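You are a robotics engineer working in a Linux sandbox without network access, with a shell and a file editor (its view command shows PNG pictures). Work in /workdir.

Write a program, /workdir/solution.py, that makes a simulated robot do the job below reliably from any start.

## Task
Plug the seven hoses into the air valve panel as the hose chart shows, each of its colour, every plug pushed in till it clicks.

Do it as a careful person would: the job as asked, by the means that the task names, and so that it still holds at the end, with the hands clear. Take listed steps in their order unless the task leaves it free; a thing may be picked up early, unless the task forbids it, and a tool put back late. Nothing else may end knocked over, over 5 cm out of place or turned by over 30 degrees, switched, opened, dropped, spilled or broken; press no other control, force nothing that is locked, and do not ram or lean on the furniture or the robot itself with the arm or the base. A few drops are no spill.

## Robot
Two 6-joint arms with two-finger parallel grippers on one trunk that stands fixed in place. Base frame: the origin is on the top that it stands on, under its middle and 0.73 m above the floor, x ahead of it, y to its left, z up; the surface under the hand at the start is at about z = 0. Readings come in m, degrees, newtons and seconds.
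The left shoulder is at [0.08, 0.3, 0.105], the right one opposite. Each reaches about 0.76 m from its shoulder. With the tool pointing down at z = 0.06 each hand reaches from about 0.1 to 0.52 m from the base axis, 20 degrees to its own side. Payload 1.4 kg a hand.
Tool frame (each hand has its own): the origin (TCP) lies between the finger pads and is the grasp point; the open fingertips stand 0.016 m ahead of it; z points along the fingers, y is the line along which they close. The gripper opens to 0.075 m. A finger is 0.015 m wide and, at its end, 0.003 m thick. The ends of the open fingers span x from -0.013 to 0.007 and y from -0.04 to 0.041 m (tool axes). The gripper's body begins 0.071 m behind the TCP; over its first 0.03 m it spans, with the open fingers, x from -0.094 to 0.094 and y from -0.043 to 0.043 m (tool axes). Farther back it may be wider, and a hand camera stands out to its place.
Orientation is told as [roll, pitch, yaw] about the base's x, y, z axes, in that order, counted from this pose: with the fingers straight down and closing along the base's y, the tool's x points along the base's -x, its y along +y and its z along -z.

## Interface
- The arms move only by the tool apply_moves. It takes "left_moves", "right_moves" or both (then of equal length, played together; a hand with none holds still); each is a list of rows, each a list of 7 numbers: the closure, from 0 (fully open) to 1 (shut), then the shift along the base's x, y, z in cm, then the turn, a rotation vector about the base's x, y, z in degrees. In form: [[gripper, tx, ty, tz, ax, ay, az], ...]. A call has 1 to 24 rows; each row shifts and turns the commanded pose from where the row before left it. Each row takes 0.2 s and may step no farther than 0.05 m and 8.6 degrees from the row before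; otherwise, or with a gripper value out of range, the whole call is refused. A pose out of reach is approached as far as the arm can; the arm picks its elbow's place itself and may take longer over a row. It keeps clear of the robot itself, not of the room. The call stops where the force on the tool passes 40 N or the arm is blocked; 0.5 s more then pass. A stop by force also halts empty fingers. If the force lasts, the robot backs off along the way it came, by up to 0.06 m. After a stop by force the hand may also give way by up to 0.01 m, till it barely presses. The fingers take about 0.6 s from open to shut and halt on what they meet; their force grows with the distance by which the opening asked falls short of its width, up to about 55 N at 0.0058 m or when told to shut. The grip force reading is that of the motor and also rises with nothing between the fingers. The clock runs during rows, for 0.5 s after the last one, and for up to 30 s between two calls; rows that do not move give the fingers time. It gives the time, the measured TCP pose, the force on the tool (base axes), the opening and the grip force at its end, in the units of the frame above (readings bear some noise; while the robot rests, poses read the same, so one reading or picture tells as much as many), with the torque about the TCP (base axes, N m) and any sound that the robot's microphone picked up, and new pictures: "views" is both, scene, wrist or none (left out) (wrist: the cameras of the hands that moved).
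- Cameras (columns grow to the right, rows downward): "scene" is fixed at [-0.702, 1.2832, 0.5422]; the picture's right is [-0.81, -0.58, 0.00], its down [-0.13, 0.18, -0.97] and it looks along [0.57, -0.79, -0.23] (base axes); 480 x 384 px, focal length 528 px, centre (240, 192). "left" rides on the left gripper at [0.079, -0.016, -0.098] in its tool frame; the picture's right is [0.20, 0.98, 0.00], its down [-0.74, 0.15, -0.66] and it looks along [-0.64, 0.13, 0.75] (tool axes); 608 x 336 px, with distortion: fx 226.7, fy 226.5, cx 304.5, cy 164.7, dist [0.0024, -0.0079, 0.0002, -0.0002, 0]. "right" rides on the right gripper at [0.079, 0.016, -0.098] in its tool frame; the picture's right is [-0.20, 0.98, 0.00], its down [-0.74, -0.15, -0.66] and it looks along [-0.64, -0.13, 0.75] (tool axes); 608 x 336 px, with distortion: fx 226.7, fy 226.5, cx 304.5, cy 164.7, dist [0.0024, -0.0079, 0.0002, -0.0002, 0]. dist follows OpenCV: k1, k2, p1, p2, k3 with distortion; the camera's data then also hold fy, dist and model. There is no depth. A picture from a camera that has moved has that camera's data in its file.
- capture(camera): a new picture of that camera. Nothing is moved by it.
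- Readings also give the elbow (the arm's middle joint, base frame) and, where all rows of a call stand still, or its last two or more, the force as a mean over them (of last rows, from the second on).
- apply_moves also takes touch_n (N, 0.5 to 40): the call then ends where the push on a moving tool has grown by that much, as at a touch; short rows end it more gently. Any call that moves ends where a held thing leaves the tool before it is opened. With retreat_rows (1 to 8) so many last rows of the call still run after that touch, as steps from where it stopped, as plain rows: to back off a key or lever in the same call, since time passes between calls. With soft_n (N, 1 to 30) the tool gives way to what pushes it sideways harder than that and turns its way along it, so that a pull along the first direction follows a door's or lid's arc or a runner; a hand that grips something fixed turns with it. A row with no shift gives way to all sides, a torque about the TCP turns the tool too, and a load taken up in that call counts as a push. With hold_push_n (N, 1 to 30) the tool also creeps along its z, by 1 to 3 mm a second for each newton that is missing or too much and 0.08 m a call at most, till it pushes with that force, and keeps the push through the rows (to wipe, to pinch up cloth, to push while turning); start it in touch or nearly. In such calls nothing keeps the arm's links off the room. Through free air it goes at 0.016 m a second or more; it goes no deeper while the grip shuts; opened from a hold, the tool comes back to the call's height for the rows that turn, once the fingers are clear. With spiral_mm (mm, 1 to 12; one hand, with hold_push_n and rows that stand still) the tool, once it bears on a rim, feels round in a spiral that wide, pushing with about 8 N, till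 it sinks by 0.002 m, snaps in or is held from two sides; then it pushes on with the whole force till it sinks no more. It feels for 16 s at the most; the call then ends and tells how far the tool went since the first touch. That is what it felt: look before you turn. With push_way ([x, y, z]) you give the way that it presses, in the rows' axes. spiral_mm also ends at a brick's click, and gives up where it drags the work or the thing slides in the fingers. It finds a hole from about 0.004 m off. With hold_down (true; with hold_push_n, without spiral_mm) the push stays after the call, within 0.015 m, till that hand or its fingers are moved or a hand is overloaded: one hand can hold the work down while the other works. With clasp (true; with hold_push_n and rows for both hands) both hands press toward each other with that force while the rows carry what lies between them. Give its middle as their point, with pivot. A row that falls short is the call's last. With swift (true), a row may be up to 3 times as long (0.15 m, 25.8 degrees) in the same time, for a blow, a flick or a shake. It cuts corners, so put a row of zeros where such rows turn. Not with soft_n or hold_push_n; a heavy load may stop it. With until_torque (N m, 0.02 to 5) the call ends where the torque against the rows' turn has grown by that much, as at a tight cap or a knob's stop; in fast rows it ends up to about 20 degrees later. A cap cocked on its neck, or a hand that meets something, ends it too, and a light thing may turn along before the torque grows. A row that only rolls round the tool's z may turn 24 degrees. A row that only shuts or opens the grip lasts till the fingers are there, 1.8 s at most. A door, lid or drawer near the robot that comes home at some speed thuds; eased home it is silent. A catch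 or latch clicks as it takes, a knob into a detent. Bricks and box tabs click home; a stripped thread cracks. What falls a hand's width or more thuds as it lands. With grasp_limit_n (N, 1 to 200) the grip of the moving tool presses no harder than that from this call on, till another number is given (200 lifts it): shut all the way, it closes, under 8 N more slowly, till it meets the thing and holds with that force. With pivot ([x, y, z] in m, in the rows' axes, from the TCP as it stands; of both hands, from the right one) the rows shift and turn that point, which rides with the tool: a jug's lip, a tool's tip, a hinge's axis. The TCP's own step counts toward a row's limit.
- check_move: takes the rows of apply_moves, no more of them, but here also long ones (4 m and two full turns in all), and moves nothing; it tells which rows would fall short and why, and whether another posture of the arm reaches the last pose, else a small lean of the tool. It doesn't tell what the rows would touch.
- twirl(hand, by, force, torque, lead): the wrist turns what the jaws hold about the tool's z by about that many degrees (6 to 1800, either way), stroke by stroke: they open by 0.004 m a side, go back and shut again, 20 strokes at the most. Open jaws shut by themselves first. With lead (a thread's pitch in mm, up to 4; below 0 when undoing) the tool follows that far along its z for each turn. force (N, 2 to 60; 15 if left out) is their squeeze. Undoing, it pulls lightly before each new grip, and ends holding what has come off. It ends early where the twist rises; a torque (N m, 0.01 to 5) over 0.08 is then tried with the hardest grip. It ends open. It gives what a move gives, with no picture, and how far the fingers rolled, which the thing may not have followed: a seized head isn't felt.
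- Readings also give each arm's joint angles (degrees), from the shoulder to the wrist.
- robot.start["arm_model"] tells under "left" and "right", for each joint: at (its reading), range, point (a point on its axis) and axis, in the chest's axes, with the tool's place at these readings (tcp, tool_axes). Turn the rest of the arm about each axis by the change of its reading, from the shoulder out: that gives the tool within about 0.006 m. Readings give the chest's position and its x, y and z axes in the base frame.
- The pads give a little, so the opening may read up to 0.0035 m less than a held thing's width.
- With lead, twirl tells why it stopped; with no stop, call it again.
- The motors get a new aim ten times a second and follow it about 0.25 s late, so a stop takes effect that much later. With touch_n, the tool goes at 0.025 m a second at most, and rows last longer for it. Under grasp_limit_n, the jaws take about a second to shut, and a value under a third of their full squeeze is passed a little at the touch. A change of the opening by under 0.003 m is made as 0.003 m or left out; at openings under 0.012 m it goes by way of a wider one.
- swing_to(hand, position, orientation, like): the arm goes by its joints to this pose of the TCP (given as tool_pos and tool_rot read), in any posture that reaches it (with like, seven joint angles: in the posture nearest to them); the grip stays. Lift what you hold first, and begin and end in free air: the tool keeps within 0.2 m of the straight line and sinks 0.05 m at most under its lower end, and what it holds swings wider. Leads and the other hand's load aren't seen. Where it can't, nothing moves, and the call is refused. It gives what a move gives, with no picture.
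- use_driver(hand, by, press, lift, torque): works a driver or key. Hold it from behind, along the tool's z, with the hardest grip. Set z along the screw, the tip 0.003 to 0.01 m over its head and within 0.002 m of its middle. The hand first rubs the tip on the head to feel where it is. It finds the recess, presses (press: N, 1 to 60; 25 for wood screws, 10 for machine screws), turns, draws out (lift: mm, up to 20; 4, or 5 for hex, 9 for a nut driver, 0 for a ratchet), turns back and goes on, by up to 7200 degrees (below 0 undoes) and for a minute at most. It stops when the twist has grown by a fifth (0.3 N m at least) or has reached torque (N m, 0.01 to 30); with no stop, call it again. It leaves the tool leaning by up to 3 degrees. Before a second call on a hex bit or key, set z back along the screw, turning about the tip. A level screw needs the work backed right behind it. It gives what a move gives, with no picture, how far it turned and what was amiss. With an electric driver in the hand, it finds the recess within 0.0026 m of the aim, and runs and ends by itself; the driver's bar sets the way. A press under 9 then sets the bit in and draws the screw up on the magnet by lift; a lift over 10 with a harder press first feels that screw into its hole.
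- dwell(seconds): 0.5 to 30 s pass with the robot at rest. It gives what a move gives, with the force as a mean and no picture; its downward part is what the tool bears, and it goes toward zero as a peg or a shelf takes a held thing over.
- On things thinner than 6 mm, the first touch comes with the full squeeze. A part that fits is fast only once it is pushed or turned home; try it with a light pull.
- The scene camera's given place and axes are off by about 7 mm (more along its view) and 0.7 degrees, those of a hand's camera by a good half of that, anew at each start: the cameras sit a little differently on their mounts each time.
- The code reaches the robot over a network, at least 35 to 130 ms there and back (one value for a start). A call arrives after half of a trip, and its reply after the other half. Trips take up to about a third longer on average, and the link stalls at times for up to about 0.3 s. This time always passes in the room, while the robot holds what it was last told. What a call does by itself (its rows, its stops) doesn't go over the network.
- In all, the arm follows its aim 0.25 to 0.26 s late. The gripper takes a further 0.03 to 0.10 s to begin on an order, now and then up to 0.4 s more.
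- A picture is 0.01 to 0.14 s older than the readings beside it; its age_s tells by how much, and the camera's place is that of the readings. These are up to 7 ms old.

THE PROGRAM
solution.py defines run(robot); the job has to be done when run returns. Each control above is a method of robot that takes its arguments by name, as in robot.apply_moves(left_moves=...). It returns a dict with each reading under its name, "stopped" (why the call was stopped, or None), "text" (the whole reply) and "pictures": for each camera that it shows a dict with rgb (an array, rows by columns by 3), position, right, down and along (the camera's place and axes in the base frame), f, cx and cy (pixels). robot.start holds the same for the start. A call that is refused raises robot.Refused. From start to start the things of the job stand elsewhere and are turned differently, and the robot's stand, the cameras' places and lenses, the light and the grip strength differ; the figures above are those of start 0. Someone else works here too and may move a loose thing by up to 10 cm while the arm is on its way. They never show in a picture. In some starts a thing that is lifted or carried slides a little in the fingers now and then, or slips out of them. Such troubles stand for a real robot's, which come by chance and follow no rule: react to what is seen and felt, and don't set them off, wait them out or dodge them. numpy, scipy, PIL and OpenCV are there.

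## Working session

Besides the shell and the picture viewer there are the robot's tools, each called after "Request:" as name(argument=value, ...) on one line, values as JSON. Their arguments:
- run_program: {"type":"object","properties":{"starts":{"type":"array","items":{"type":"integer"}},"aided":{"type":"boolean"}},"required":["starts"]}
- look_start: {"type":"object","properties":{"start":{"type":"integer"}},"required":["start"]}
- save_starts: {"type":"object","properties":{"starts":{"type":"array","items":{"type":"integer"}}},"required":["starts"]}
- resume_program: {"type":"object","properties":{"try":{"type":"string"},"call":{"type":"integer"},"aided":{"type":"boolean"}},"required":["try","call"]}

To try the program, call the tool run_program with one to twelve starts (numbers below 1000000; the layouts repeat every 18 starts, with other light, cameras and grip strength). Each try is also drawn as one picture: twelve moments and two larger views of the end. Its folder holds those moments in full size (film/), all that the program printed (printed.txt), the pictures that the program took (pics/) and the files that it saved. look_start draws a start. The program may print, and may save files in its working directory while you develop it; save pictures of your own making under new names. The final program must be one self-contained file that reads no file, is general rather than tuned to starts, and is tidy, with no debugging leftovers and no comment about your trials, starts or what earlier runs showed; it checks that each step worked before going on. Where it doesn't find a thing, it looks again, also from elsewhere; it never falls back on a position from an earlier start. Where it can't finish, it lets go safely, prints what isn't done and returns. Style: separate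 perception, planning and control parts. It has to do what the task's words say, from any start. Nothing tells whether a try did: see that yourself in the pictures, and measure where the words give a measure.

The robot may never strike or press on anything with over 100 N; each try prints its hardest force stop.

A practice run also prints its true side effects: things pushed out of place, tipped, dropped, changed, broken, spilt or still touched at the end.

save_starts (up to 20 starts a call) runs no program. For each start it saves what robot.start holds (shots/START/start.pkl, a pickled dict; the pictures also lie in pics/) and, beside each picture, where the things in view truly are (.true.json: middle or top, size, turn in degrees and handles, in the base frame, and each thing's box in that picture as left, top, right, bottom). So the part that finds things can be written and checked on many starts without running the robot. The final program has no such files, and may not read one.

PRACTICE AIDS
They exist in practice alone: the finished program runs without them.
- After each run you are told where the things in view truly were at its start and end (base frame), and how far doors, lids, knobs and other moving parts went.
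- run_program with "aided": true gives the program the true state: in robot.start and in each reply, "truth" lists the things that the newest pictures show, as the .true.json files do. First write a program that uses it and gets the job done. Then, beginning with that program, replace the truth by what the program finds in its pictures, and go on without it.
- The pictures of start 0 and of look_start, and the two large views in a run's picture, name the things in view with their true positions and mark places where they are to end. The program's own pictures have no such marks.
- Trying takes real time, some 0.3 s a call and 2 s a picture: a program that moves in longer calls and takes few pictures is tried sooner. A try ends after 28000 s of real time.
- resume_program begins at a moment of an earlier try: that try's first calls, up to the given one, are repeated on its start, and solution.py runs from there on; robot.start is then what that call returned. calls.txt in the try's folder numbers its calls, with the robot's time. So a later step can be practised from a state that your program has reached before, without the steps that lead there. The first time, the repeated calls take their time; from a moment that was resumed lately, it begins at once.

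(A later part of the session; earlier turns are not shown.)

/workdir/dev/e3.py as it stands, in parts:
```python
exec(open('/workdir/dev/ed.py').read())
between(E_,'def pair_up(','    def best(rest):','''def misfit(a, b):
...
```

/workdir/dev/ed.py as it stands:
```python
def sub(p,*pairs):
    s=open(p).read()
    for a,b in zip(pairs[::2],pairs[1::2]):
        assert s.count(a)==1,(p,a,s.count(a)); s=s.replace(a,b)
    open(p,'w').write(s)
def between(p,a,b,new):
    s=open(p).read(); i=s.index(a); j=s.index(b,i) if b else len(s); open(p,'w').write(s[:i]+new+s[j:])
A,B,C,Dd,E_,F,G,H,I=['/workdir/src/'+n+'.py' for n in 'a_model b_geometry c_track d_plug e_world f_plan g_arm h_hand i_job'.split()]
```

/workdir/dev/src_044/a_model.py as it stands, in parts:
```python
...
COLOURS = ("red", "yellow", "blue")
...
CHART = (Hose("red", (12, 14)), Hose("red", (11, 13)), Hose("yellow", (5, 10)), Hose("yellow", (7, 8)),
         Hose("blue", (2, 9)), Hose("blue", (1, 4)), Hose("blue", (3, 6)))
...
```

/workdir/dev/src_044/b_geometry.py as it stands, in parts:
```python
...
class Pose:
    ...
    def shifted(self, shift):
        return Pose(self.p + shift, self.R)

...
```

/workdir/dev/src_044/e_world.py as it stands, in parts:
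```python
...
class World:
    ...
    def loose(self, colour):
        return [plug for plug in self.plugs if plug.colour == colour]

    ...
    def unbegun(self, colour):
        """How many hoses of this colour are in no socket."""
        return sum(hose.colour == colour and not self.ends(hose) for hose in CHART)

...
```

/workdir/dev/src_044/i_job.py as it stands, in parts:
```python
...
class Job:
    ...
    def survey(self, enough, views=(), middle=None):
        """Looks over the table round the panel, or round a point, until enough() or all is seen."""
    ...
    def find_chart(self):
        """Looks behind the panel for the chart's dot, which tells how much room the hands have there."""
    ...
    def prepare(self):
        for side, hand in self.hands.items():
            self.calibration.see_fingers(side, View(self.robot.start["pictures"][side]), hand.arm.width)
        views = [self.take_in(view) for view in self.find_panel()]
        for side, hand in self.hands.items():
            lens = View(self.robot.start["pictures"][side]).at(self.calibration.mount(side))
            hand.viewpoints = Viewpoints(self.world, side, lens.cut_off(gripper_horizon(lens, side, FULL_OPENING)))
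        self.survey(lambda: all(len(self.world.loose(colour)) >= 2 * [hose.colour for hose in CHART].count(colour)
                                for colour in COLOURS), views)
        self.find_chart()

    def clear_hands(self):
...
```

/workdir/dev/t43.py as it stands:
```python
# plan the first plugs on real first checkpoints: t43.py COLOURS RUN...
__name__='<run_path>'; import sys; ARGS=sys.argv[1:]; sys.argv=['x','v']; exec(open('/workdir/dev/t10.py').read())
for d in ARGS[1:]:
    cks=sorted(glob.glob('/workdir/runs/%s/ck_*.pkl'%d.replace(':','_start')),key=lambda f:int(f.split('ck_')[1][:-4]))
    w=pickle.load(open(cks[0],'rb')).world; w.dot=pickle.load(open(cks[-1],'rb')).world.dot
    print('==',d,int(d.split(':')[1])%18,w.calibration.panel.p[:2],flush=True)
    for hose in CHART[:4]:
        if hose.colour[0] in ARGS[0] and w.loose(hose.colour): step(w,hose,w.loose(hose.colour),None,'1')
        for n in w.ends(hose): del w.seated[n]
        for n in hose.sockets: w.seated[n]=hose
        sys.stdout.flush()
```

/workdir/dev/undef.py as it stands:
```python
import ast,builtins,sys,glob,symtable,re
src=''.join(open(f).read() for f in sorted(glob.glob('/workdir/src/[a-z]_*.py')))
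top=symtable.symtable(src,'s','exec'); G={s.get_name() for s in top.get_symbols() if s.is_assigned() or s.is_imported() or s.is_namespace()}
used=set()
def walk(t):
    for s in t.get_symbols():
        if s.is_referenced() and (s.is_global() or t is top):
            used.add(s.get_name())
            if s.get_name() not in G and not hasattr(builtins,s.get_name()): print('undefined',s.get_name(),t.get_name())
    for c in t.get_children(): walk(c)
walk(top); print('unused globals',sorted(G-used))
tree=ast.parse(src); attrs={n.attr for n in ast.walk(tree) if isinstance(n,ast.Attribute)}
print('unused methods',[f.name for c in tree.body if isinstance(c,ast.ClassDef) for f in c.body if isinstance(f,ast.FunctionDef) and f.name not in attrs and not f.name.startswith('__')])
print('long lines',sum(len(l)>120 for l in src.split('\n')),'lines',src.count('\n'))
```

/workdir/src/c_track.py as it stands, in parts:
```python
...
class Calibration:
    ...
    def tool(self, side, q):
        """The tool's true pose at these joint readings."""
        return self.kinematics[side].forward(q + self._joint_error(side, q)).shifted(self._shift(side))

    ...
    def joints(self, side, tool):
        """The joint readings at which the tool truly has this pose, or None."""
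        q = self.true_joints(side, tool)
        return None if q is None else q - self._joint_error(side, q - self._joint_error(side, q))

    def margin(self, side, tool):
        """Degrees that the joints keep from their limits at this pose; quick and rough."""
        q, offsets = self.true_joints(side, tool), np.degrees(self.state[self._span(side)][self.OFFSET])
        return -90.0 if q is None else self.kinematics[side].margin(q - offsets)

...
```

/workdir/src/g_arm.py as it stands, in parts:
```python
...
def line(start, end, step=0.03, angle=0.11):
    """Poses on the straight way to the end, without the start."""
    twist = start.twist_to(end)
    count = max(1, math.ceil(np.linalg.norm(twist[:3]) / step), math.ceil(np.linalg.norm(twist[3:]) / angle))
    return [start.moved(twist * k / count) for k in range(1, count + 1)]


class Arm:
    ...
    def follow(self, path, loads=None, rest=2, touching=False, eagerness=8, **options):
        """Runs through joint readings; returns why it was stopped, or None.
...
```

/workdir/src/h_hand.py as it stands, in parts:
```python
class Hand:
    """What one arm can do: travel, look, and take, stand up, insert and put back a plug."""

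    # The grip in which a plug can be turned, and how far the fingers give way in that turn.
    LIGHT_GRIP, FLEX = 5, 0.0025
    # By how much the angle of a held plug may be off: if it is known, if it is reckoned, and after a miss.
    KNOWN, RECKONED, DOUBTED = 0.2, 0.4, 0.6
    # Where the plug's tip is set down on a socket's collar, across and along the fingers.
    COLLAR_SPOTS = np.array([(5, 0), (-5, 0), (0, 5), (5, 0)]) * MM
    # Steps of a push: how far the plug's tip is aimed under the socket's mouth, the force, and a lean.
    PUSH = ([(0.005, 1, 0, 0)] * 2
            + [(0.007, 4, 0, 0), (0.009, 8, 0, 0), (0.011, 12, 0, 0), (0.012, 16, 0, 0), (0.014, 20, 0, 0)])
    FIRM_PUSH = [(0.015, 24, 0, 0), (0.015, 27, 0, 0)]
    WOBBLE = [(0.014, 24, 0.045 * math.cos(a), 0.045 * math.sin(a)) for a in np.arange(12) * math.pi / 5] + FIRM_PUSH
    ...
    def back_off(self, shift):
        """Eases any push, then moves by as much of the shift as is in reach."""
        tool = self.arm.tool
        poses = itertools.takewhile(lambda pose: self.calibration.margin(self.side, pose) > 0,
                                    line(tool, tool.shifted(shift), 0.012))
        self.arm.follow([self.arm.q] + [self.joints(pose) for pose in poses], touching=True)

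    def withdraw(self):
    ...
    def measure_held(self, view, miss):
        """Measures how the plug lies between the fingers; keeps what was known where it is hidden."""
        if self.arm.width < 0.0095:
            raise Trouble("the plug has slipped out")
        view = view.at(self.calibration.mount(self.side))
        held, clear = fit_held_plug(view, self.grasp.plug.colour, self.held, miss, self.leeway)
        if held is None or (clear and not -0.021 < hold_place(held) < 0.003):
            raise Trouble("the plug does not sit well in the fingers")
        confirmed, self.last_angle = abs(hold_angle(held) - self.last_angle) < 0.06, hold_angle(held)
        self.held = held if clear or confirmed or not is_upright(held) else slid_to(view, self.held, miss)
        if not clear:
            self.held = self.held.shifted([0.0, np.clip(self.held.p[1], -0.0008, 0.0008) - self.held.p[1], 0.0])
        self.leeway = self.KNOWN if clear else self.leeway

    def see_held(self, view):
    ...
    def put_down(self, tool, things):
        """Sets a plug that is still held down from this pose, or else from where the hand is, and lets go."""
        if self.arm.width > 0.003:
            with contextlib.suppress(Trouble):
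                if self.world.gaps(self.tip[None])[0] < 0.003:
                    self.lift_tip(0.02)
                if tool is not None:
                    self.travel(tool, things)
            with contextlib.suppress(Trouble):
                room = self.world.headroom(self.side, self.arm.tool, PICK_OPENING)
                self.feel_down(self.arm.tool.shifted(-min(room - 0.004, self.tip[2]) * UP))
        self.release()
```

```bash
cd /workdir; sed -n 1,296p src/d_plug.py
```

```text
# ======================================================================================
# Perception: plugs and hoses
# ======================================================================================

def plug_pose(centre, axis):
    """A plug's frame: z from the hose towards the stem, x as far up as it can be."""
    z = unit(np.asarray(axis, float))
    y = unit(np.cross(z, UP if abs(z[2]) < 0.95 else [1.0, 0.0, 0.0]))
    return Pose(np.asarray(centre, float), np.column_stack([np.cross(y, z), y, z]))


def plug_outline(view, pose):
    """Points (in the plug's frame) on the outline of its coloured part, with tangents and normals."""
    corners = np.vstack([OCTAGON * radius + UP * z for radius, z in BODY_RINGS])
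    pixels = view.project(pose.apply(corners))
    hull = cv2.convexHull(pixels.astype(np.float32), returnPoints=False)[:, 0]
    points, tangents = [], []
    for a, b in zip(hull, np.roll(hull, -1)):
        count = int(np.linalg.norm(corners[b] - corners[a]) / 0.0018 + 0.5)
        points += [corners[a] + (corners[b] - corners[a]) * (k + 0.5) / count for k in range(count)]
        tangents += [unit(corners[b] - corners[a])] * count
    points, tangents = np.reshape(points, (-1, 3)), np.reshape(tangents, (-1, 3))
    eye = pose.local(view.pose.p)
    aside = unit(np.cross(UP, eye))
    front = points[:, 2] > 0
    clear = np.abs(points @ aside) > np.where(front, (STEM_RADIUS + 0.0006) * (eye[2] > -0.2 * np.linalg.norm(eye)),
                                              CONE_RADII[0] + 0.0006)
    points, tangents = points[clear], tangents[clear]
    outward = points.copy()
    if abs(unit(eye)[2]) < 0.6:
        for sign in (-1, 1):
            root, end = sign * aside * CONE_RADII[0] - UP * BODY_HALF, sign * aside * CONE_RADII[1] + UP * CONE_END
            cone = root + np.outer((0.5, 0.65, 0.8), end - root)
            points, tangents = np.vstack([points, cone]), np.vstack([tangents, [unit(end - root)] * 3])
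            outward = np.vstack([outward, [sign * aside] * 3])
    return points, tangents, outward


def colour_midpoints(view, pixels, normals):
    """How far along each normal the colour is half way between those on both sides of an edge."""
    steps = np.arange(-2, 2.01, 0.5)
    line = (pixels[:, None] + steps[:, None] * normals[:, None]).astype(np.float32)
    profile = cv2.remap(view.rgb, line[..., 0], line[..., 1], cv2.INTER_LINEAR,
                        borderMode=cv2.BORDER_REPLICATE).astype(float)
    across = profile[:, -1] - profile[:, 0]
    share = ((profile - profile[:, :1]) * across[:, None]).sum(2) / ((across ** 2).sum(1)[:, None] + 1)
    return np.clip(2.25 - 0.5 * np.clip(share, 0, 1).sum(1), -1, 1)


def body_marks(view, colour, pose):
    """The outline of the coloured part, its inward directions, and the image that rises that way."""
    points, tangents, outward = plug_outline(view, pose)
    return points, tangents, -outward, view.colours[COLOURS.index(colour)], 0.1


def rim_marks(view, colour, pose):
    """The same for the rim where the light face towards the camera meets the shaded rear."""
    near = math.copysign(RIM_RADIUS, pose.local(view.pose.p)[1])
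    points = grid(np.linspace(-0.0016, 0.0016, 5), [near], [-BODY_HALF])
    return points, np.tile([1.0, 0.0, 0.0], (5, 1)), np.tile(UP, (5, 1)), np.log(view.grey + 5), 0.05


def stem_marks(view, colour, pose):
    """The same for the end of the bare stem, against whatever lies behind it."""
    near = math.copysign(1.0, pose.local(view.pose.p)[1])
    outward = np.array([heading(near * a) for a in np.radians((0, 20, 45, 70, 90, 110, 135, 160, 180))])
    points = STEM_RADIUS * outward + UP * (STEM_END - STEM_BEVEL)
    x, y = np.clip(np.rint(view.project(pose.apply(points[4] * (0, 0.5, 1)))), 0, view.size - 1).astype(int)
    unlike = np.linalg.norm(view.rgb.astype(np.float32) - view.rgb[y, x], axis=2) / (view.grey[y, x] + 40)
    return points, np.cross(UP, outward), outward, cv2.GaussianBlur(unlike, (0, 0), 0.5), 0.15


def fit_plug(views, colour, guess, spread, reaches=(4, 3, 2, 2), kinds=(body_marks,)):
    """Fits the plug's edges to one or more views.

    spread is the guess's standard error in the plug's own frame: a shift, then a turn. A seventh
    unknown lets the outline swell, as it does in a blurred picture. Returns the pose and the share
    of its edges that were met.
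    """
    prior, x = np.diag(1 / np.r_[spread, 0.3] ** 2), np.zeros(7)
    for reach in reaches:
        pose, marks, count = guess @ Pose(x[:3], turn(x[3:6])), [], 0
        for view, kind in itertools.product(views, kinds):
            points, tangents, rising, image, least = kind(view, colour, pose)
            keep = view.shows(pose.apply(points))
            if keep.any():
                pixels, normals = edge_normals(view, pose.apply(points[keep]), tangents[keep] @ pose.R.T,
                                               rising[keep] @ pose.R.T)
                offsets, rise = find_edges(image, pixels, normals, reach)
                if kind is not rim_marks:
                    offsets += colour_midpoints(view, pixels + offsets[:, None] * normals, normals)
                found = rise > least
                marks.append((view, points[keep][found], (pixels + offsets[:, None] * normals)[found], normals[found],
                              kind is body_marks))
                count += keep.sum()
        if sum(len(mark[1]) for mark in marks) < 8:
            return guess, 0.0

        def residual(t):
            moved = guess @ Pose(t[:3], turn(t[3:6]))
            return np.concatenate([((view.project(moved.apply(points)) - targets) * normals).sum(1) + swells * t[6]
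                                   for view, points, targets, normals, swells in marks])

        x, _, errors = robust_step(residual, x, prior, 0.5 * reach + 0.2, 0.5)
    return guess @ Pose(x[:3], turn(x[3:6])), float((np.abs(errors) < 0.7).sum() / max(count, 20))


@dataclass(eq=False)
class Plug:
    """A plug as it was seen; where known, with the way that its hose curls and with points along that."""
    colour: str
    pose: Pose
    score: float = 1.0
    curl: np.ndarray = None
    hose: np.ndarray = None

    @property
    def axis(self):
        return self.pose.R[:, 2]

    @property
    def rear(self):
        return self.pose.apply(UP * CONE_END)

    @property
    def lies_flat(self):
        return self.pose.p[2] < 0.011 and abs(self.axis[2]) < 0.25

    @property
    def is_steep(self):
        return abs(self.axis[2]) > 0.4


def fullness(view, colour, points, radius):
    """The mean colour in a square of this half-size around each point."""
    table = cv2.integral(view.colours[COLOURS.index(colour)])
    pixels, half = view.project(points) + 0.5, radius * view.focal[0] / np.maximum(view.depth(points), 0.02)
    return sum(sx * sy * map_coordinates(table, [pixels[:, 1] + sy * half, pixels[:, 0] + sx * half],
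                                         order=1, mode="nearest")
               for sx in (-1, 1) for sy in (-1, 1)) / (2 * half) ** 2


# Places along and beside a plug's axis, with the weight of the colour there.
PLUG_PATTERN = np.array([(z, s, 1.0) for z in (-10, -5, 0, 5, 10) for s in (-4.5, 0, 4.5)]
                        + [(z, 0, 1.5) for z in (-15, -19, -23, -27)]
                        + [(z, s, -1.0) for z in (-10, -5, 0, 5, 10) for s in (-9.5, 9.5)]
                        + [(z, s, -1.0) for z in (-20, -25) for s in (-7.5, 7.5)]
                        + [(z, s, -1.2) for z in (15.5, 19) for s in (-4, 0, 4)]) * [MM, MM, 1]


def plug_scores(views, colour, centres, axes):
    """How well a plug at each centre (rows) and along each axis (columns) suits the views; at most 1."""
    along, beside, weight = PLUG_PATTERN.T
    signed = np.array([np.maximum(weight, 0), np.maximum(-weight, 0)]).T
    coloured, seen = 0.0, 0.0
    for view in views:
        ray = unit(centres - view.pose.p)[:, None]
        aside = np.cross(axes, ray)
        slant = np.abs((axes * ray).sum(2)) / np.maximum(np.linalg.norm(aside, axis=2), 0.3)
        reach = along + (along > BODY_HALF) * BODY_FLAT * slant[..., None]
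        points = (centres[:, None, None] + reach[..., None] * axes[:, None]
                  + beside[:, None] * unit(aside)[:, :, None])
        shown = view.shows(points)
        coloured = coloured + (view.sample(view.colours[COLOURS.index(colour)], points) * shown) @ signed
        seen = seen + shown @ signed
    share = coloured / np.maximum(seen, 0.75 * min(len(views), 2) * signed.sum(0))
    return share[..., 0] - coloured[..., 1] / np.maximum(seen[..., 1], 1)


def pick_plugs(views, colour, centres, axes, spread):
    """The plugs among these centres and axes, best first."""
    if not len(centres):
        return []
    plugs = []
    scores = np.vstack([plug_scores(views, colour, centres[k:k + 200], axes) for k in range(0, len(centres), 200)])
    while scores.max() > 0.6:
        row, column = np.unravel_index(scores.argmax(), scores.shape)
        pose, share = fit_plug(views, colour, plug_pose(centres[row], axes[column]), spread)
        if share > 0.45:
            plugs.append(Plug(colour, pose, (share + scores.max()) / 2))
        gap = centres - centres[row]
        gap -= np.clip(gap @ axes[column], -0.015, 0.015)[:, None] * axes[column]
        scores[np.linalg.norm(gap, axis=1) < (0.009 if share > 0.45 else 0.004)] = 0
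    return plugs


def shows_well(view, points):
    """Which points the view shows near and steeply enough to find a plug there."""
    rays = points - view.pose.p
    return view.shows(points) & (np.linalg.norm(rays, axis=-1) < np.minimum(0.42, -2.4 * rays[..., 2]))


def plug_coloured(view, colour, points):
    """Which points lie, in this view, on something of this colour that is as thick as a plug."""
    thick = view.sample(view.colours[COLOURS.index(colour)], points) > 0.5
    thick[thick] = fullness(view, colour, points[thick], 0.004) > 0.75
    return thick


def find_lying_plugs(view, colour, allowed):
    """Plugs that lie on the table, from one view; allowed(points) tells where they can be."""
    view, offsets = view.of(colour), np.arange(-0.38, 0.38, 0.002)
    centres = grid(view.pose.p[0] + offsets, view.pose.p[1] + offsets, [BODY_FLAT])
    centres = centres[shows_well(view, centres)]
    centres = centres[plug_coloured(view, colour, centres)]
    axes = np.array([heading(a) for a in np.radians(np.arange(0, 360, 12))])
    return pick_plugs([view], colour, centres[allowed(centres)], axes, (0.0005, 0.003, 0.003, 0.15, 0.02, 0.4))


def find_plugs(views, colour, allowed, middle, radius):
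    """Plugs in any posture around a point, from several views."""
    views, offsets = [view.of(colour) for view in views], np.arange(-radius, radius, 0.003)
    centres = grid(middle[0] + offsets, middle[1] + offsets, np.arange(0.006, 0.1, 0.003))
    for_it, against = np.zeros((2, len(centres)), int)
    for view in views:
        shown, thick = view.shows(centres), plug_coloured(view, colour, centres)
        for_it, against = for_it + (shown & thick), against + (shown & ~thick)
        keep = against <= len(views) // 4
        centres, for_it, against = centres[keep], for_it[keep], against[keep]
    centres = centres[for_it >= 2 + against]
    centres = centres[allowed(centres)]
    count = np.arange(130) + 0.5
    rise, around = 1.6 * count / len(count) - 1, 2.39996 * count
    axes = np.c_[np.sqrt(1 - rise ** 2) * np.cos(around), np.sqrt(1 - rise ** 2) * np.sin(around), rise]
    return pick_plugs(views, colour, centres[::len(centres) // 1200 + 1], axes, (0.003,) * 3 + (0.25, 0.25, 0.4))


def plug_hints(views, colour, allowed, middle, radius):
    """Places on the table that have the colour and thickness of a plug in at least half of the views of them."""
    offsets = np.arange(-radius, radius, 0.004)
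    places = grid(middle[0] + offsets, middle[1] + offsets, [0.01])
    shown = np.array([view.of(colour).shows(places) for view in views])
    thick = (shown & [plug_coloured(view, colour, places) for view in views]).sum(0)
    places = places[(thick > 0) & (2 * thick >= shown.sum(0))]
    return places[allowed(places)]


def refind_plug(view, plug):
    """The plug near where it was and at about the same height, from one view; or None."""
    view, offsets = view.of(plug.colour), np.arange(-0.026, 0.027, 0.002)
    normal = UP if plug.lies_flat else (view.pose.p - plug.pose.p) * (1, 1, 11)
    centres = plug_pose(plug.pose.p, normal).apply(grid(offsets, offsets, [0.0]))
    centres = centres[view.shows(centres)]
    centres = centres[plug_coloured(view, plug.colour, centres)]
    level = np.sqrt(1 - (UP @ plug_pose(plug.pose.p, plug.axis).R) ** 2 + 1e-9)
    spread = np.r_[(0.0005 if plug.lies_flat else 0.001) + 0.003 * level, 0.15, 0.02 if plug.lies_flat else 0.1, 0.4]
    tips = grid(*[(-0.25, 0.0, 0.25)] * 2, [0.0]) * (not plug.lies_flat)
    turned = np.vstack([tips + turn(UP * yaw) @ plug.axis for yaw in (-0.4, -0.2, 0.0, 0.2, 0.4)])
    for axes, least in [(plug.axis[None], 0.8)] * (not plug.lies_flat) + [(np.unique(unit(turned), axis=0), 0.0)]:
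        found = [other for other in pick_plugs([view], plug.colour, centres, axes, spread) if other.score > least]
        if found:
            near = min(found, key=lambda other: np.linalg.norm(other.pose.p - plug.pose.p))
            ray = near.pose.p - view.pose.p
            return replace(near, pose=near.pose.shifted(ray * ((plug.pose.p - near.pose.p) @ normal) / (ray @ normal)))
    return None


def joined(view, colour, a, b):
    """Whether one unbroken patch of this colour reaches from one point to the other."""
    ends = np.array([a, b])
    mask = cv2.dilate((view.colours[COLOURS.index(colour)] > 0.3).astype(np.uint8), np.ones((3, 3), np.uint8))
    pixels = np.rint(view.project(ends)).astype(int)
    if (pixels < 0).any() or (pixels >= view.size).any():
        return False
    first, second = cv2.connectedComponents(mask)[1][pixels[:, 1], pixels[:, 0]]
    return bool(first == second > 0)


def trace_hose(views, colour, guess):
    """The curve with the ends and the length of the guess that runs along the hose in all views."""
    t = np.linspace(0, 1, len(guess))[:, None]
    bumps = t ** np.array([2, 3, 4]) * (1 - t) ** np.array([4, 3, 2]) * (45, 64, 45)
    views, random = [view.of(colour) for view in views], np.random.default_rng(0)
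    maps = [cv2.distanceTransform((view.colours[COLOURS.index(colour)] < 0.45).astype(np.uint8), cv2.DIST_L2, 3)
            for view in views]

    def length(curves):
        return np.linalg.norm(np.diff(curves, axis=-2), axis=-1).sum(-1)

    offsets = random.normal(0, 0.02, (3000, 3, 3))
    for _ in range(20):
        curves = guess + bumps @ offsets
        ways = unit(np.diff(curves, axis=1))
        costs = (((length(curves) - length(guess)) / 0.015) ** 2 + 0.25 * (np.diff(ways, axis=1) ** 2).sum((1, 2))
                 + 100 * np.maximum(0, -curves[..., 2]).mean(1))
        for view, gaps in zip(views, maps):
            gaps = view.sample(gaps, curves) * view.depth(curves) / view.focal[0]
            costs += 6 * np.where(view.shows(curves), gaps / (gaps + 0.006), 0.2).mean(1)
        best = offsets[np.argsort(costs)[:40]]
        mates = best[random.integers(len(best), size=(3, 500))]
        offsets = np.vstack([best, mates[0] + 0.5 * (mates[1] - mates[2]) + random.normal(0, 0.001, mates[0].shape)])
    return guess + bumps @ offsets[0]
```

```bash
cd /workdir; python3 - <<'EOF'
exec(open('/workdir/dev/ed.py').read())
sub(H,'''        tool = self.arm.tool
        poses = itertools.takewhile(lambda pose: self.calibration.margin(self.side, pose) > 0,
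                                    line(tool, tool.shifted(shift), 0.012))
        self.arm.follow([self.arm.q] + [self.joints(pose) for pose in poses], touching=True)
''','''        tool, path = self.arm.tool, [self.arm.q]
        for pose in line(tool, tool.shifted(shift), 0.012):
            q = self.calibration.joints(self.side, pose)
            if q is None or self.arm.kinematics.margin(q) < -0.5:
                break
            path.append(q)
        self.arm.follow(path, touching=True)
''',
'''        if not clear:
            self.held = self.held.shifted([0.0, np.clip(self.held.p[1], -0.0008, 0.0008) - self.held.p[1], 0.0])
        self.leeway = self.KNOWN if clear else self.leeway
''','''        if clear:
            self.leeway = self.KNOWN
        else:
            aside = self.held.p[1]
            self.held = self.held.shifted(np.array([0.0, np.clip(aside, -self.PLAY, self.PLAY) - aside, 0.0]))
''',
'''    # By how much the angle of a held plug may be off''','''    # How far a held plug can lie beside the middle between the fingers.
    PLAY = 0.0008
    # By how much the angle of a held plug may be off''')
sub(I,'''        self.survey(lambda: all(len(self.world.loose(colour)) >= 2 * [hose.colour for hose in CHART].count(colour)
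                                for colour in COLOURS), views)
        self.find_chart()
''','''        with contextlib.suppress(Trouble):
            self.survey(lambda: all(len(self.world.loose(colour)) >= 2 * self.world.unbegun(colour)
                                    for colour in COLOURS), views)
        with contextlib.suppress(Trouble):
            self.find_chart()
''')
EOF
python3 dev/undef.py; (python3 dev/t43.py ry 044:120 044:124 044:118 044:109 > /tmp/o1 2>&1 &  python3 dev/t43.py ry 044:122 044:121 044:125 044:123 > /tmp/o2 2>&1; wait); cat /tmp/o1 /tmp/o2
```

```text
unused globals ['run']
unused methods []
long lines 0 lines 2864
== 044:120 12 [0.36 0.02]
    1 r 9.0 l phi 0 lean 1  | W[ 18 162  12] 25>90 | ins 5 7.2 curl 0 land 75  19s
    1 r 5.7 l phi 170 lean 10  | W[ 82 144  12] 25>80 | ins 13 2.1 curl 75 land 90  3s
    1 y 4.4 l phi 170 lean 10  | W[ -5 162  12] 25>80 | ins 5 1.7 curl 105 land 90  7s
    1 y 6.9 r phi 170 lean 9  | W[  18 -162   12] 25>80 | ins 7 3.4 curl 300 land 285  5s
== 044:124 16 [0.31 0.27]
    1 r 7.9 l phi 0 lean 5  | W[107 144  12] 25>80 | ins 13 5.1 curl 105 land 90  14s
    1 r 6.0 l phi 0 lean 10  | W[107 144  12] 25>80 | ins 13 2.9 curl 105 land 90  2s
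    1 y 4.3 l phi 0 lean 1  | W[ 18 162  12] 25>80 | ins 5 1.7 curl 120 land 105  3s
    1 y 6.4 l phi 0 lean 6  | W[ -27 -162   12] 25>80 | ins 7 3.5 curl 255 land 270  4s
== 044:118 10 [ 0.37 -0.28]
    1 r 9.0 r phi 0 lean 8  | W[ 82 144  12] 25>80 | ins 5 5.1 curl 45 land 75  15s
    1 r 6.8 r phi -10 lean 31  | W[ 82 144  12] 25>80 | ins 13 2.5 curl 60 land 105  2s
    1 y 4.0 r phi 0 lean 2  | W[ 18 162  12] 25>80 | ins 5 1.7 curl 135 land 120  4s
    1 y 5.4 r phi 0 lean 5  | W[  18 -162   12] 25>80 | ins 7 2.6 curl 255 land 270  3s
== 044:109 1 [0.37 0.02]
    1 r 8.9 l phi 170 lean 11  | W[ 82 144  12] 25>80 | ins 13 4.7 curl 75 land 90  17s
    1 r 5.0 l phi 160 lean 20  | W[107 144  12] 25>80 | ins 13 2.3 curl 75 land 90  3s
    1 y 4.3 l phi 170 lean 10  | W[ -5 162  12] 25>80 | ins 5 1.8 curl 105 land 90  6s
    1 y 7.8 r phi 170 lean 11  | W[  18 -162   12] 25>80 | ins 7 3.8 curl 315 land 300  4s
== 044:122 14 [0.37 0.02]
    1 r 8.1 l phi 170 lean 10  | W[ 18 162  12] 25>80 | ins 5 4.9 curl 60 land 75  20s
    1 r 5.0 l phi 170 lean 10  | W[107 144  12] 25>80 | ins 13 2.2 curl 75 land 90  3s
    1 y 4.0 l phi 170 lean 10  | W[ -5 162  12] 25>80 | ins 5 1.8 curl 105 land 90  7s
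    1 y 7.0 r phi 170 lean 10  | W[  18 -162   12] 25>80 | ins 7 3.6 curl 300 land 285  5s
== 044:121 13 [0.36 0.22]
    1 r 8.3 l phi 0 lean 1  | W[ 18 162  12] 25>80 | ins 5 5.8 curl 15 land 75  17s
    1 r 5.5 l phi 0 lean 11  | W[107 144  12] 25>80 | ins 13 2.5 curl 120 land 105  4s
    1 y 3.9 l phi 170 lean 11  | W[ -5 162  12] 25>80 | ins 5 1.6 curl 120 land 105  5s
    1 y 7.2 r phi 160 lean 19  | W[ -50 -162   12] 25>70 | ins 7 4.6 curl 270 land 225  3s
== 044:125 17 [0.37 0.07]
    1 r 8.5 l phi 0 lean 4  | W[107 144  12] 25>80 | ins 13 4.6 curl 105 land 90  18s
    1 r 4.3 l phi 170 lean 10  | W[107 144  12] 25>80 | ins 13 1.9 curl 75 land 90  3s
    1 y 4.2 l phi 0 lean 2  | W[ 18 162  12] 25>80 | ins 5 1.6 curl 120 land 90  5s
    1 y 8.3 r phi 170 lean 10  | W[  18 -162   12] 25>80 | ins 7 5.4 curl 315 land 300  4s
== 044:123 15 [0.37 0.07]
    1 r 8.8 l phi 0 lean 4  | W[ 18 162  12] 25>90 | ins 5 7.0 curl 0 land 75  17s
    1 r 5.2 l phi 0 lean 7  | W[ 82 144  12] 25>80 | ins 13 2.3 curl 90 land 90  3s
    1 y 4.0 l phi 0 lean 0  | W[ 18 162  12] 25>80 | ins 5 1.7 curl 120 land 90  5s
    1 y 8.2 r phi 170 lean 10  | W[  18 -162   12] 25>80 | ins 7 5.1 curl 300 land 285  3s
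```

```bash
cd /workdir; cp -r src dev/src_045; cat src/*.py > solution.py; wc -l solution.py; python3 -c "import ast;ast.parse(open('solution.py').read());print('ok')"; python3 dev/undef.py; grep -n "open(\|pickle\|truth\|imwrite\|trace" solution.py | head -20
```

```text
2864 solution.py
ok
unused globals ['run']
unused methods []
long lines 0 lines 2864
514:    spread = math.sqrt(np.trace(covariance[:3, :3]) / distance ** 2 + np.trace(covariance[3:, 3:]))
965:def trace_hose(views, colour, guess):
1403:                self.plug.hose = trace_hose(self.views, self.colour, hose_curve(
```

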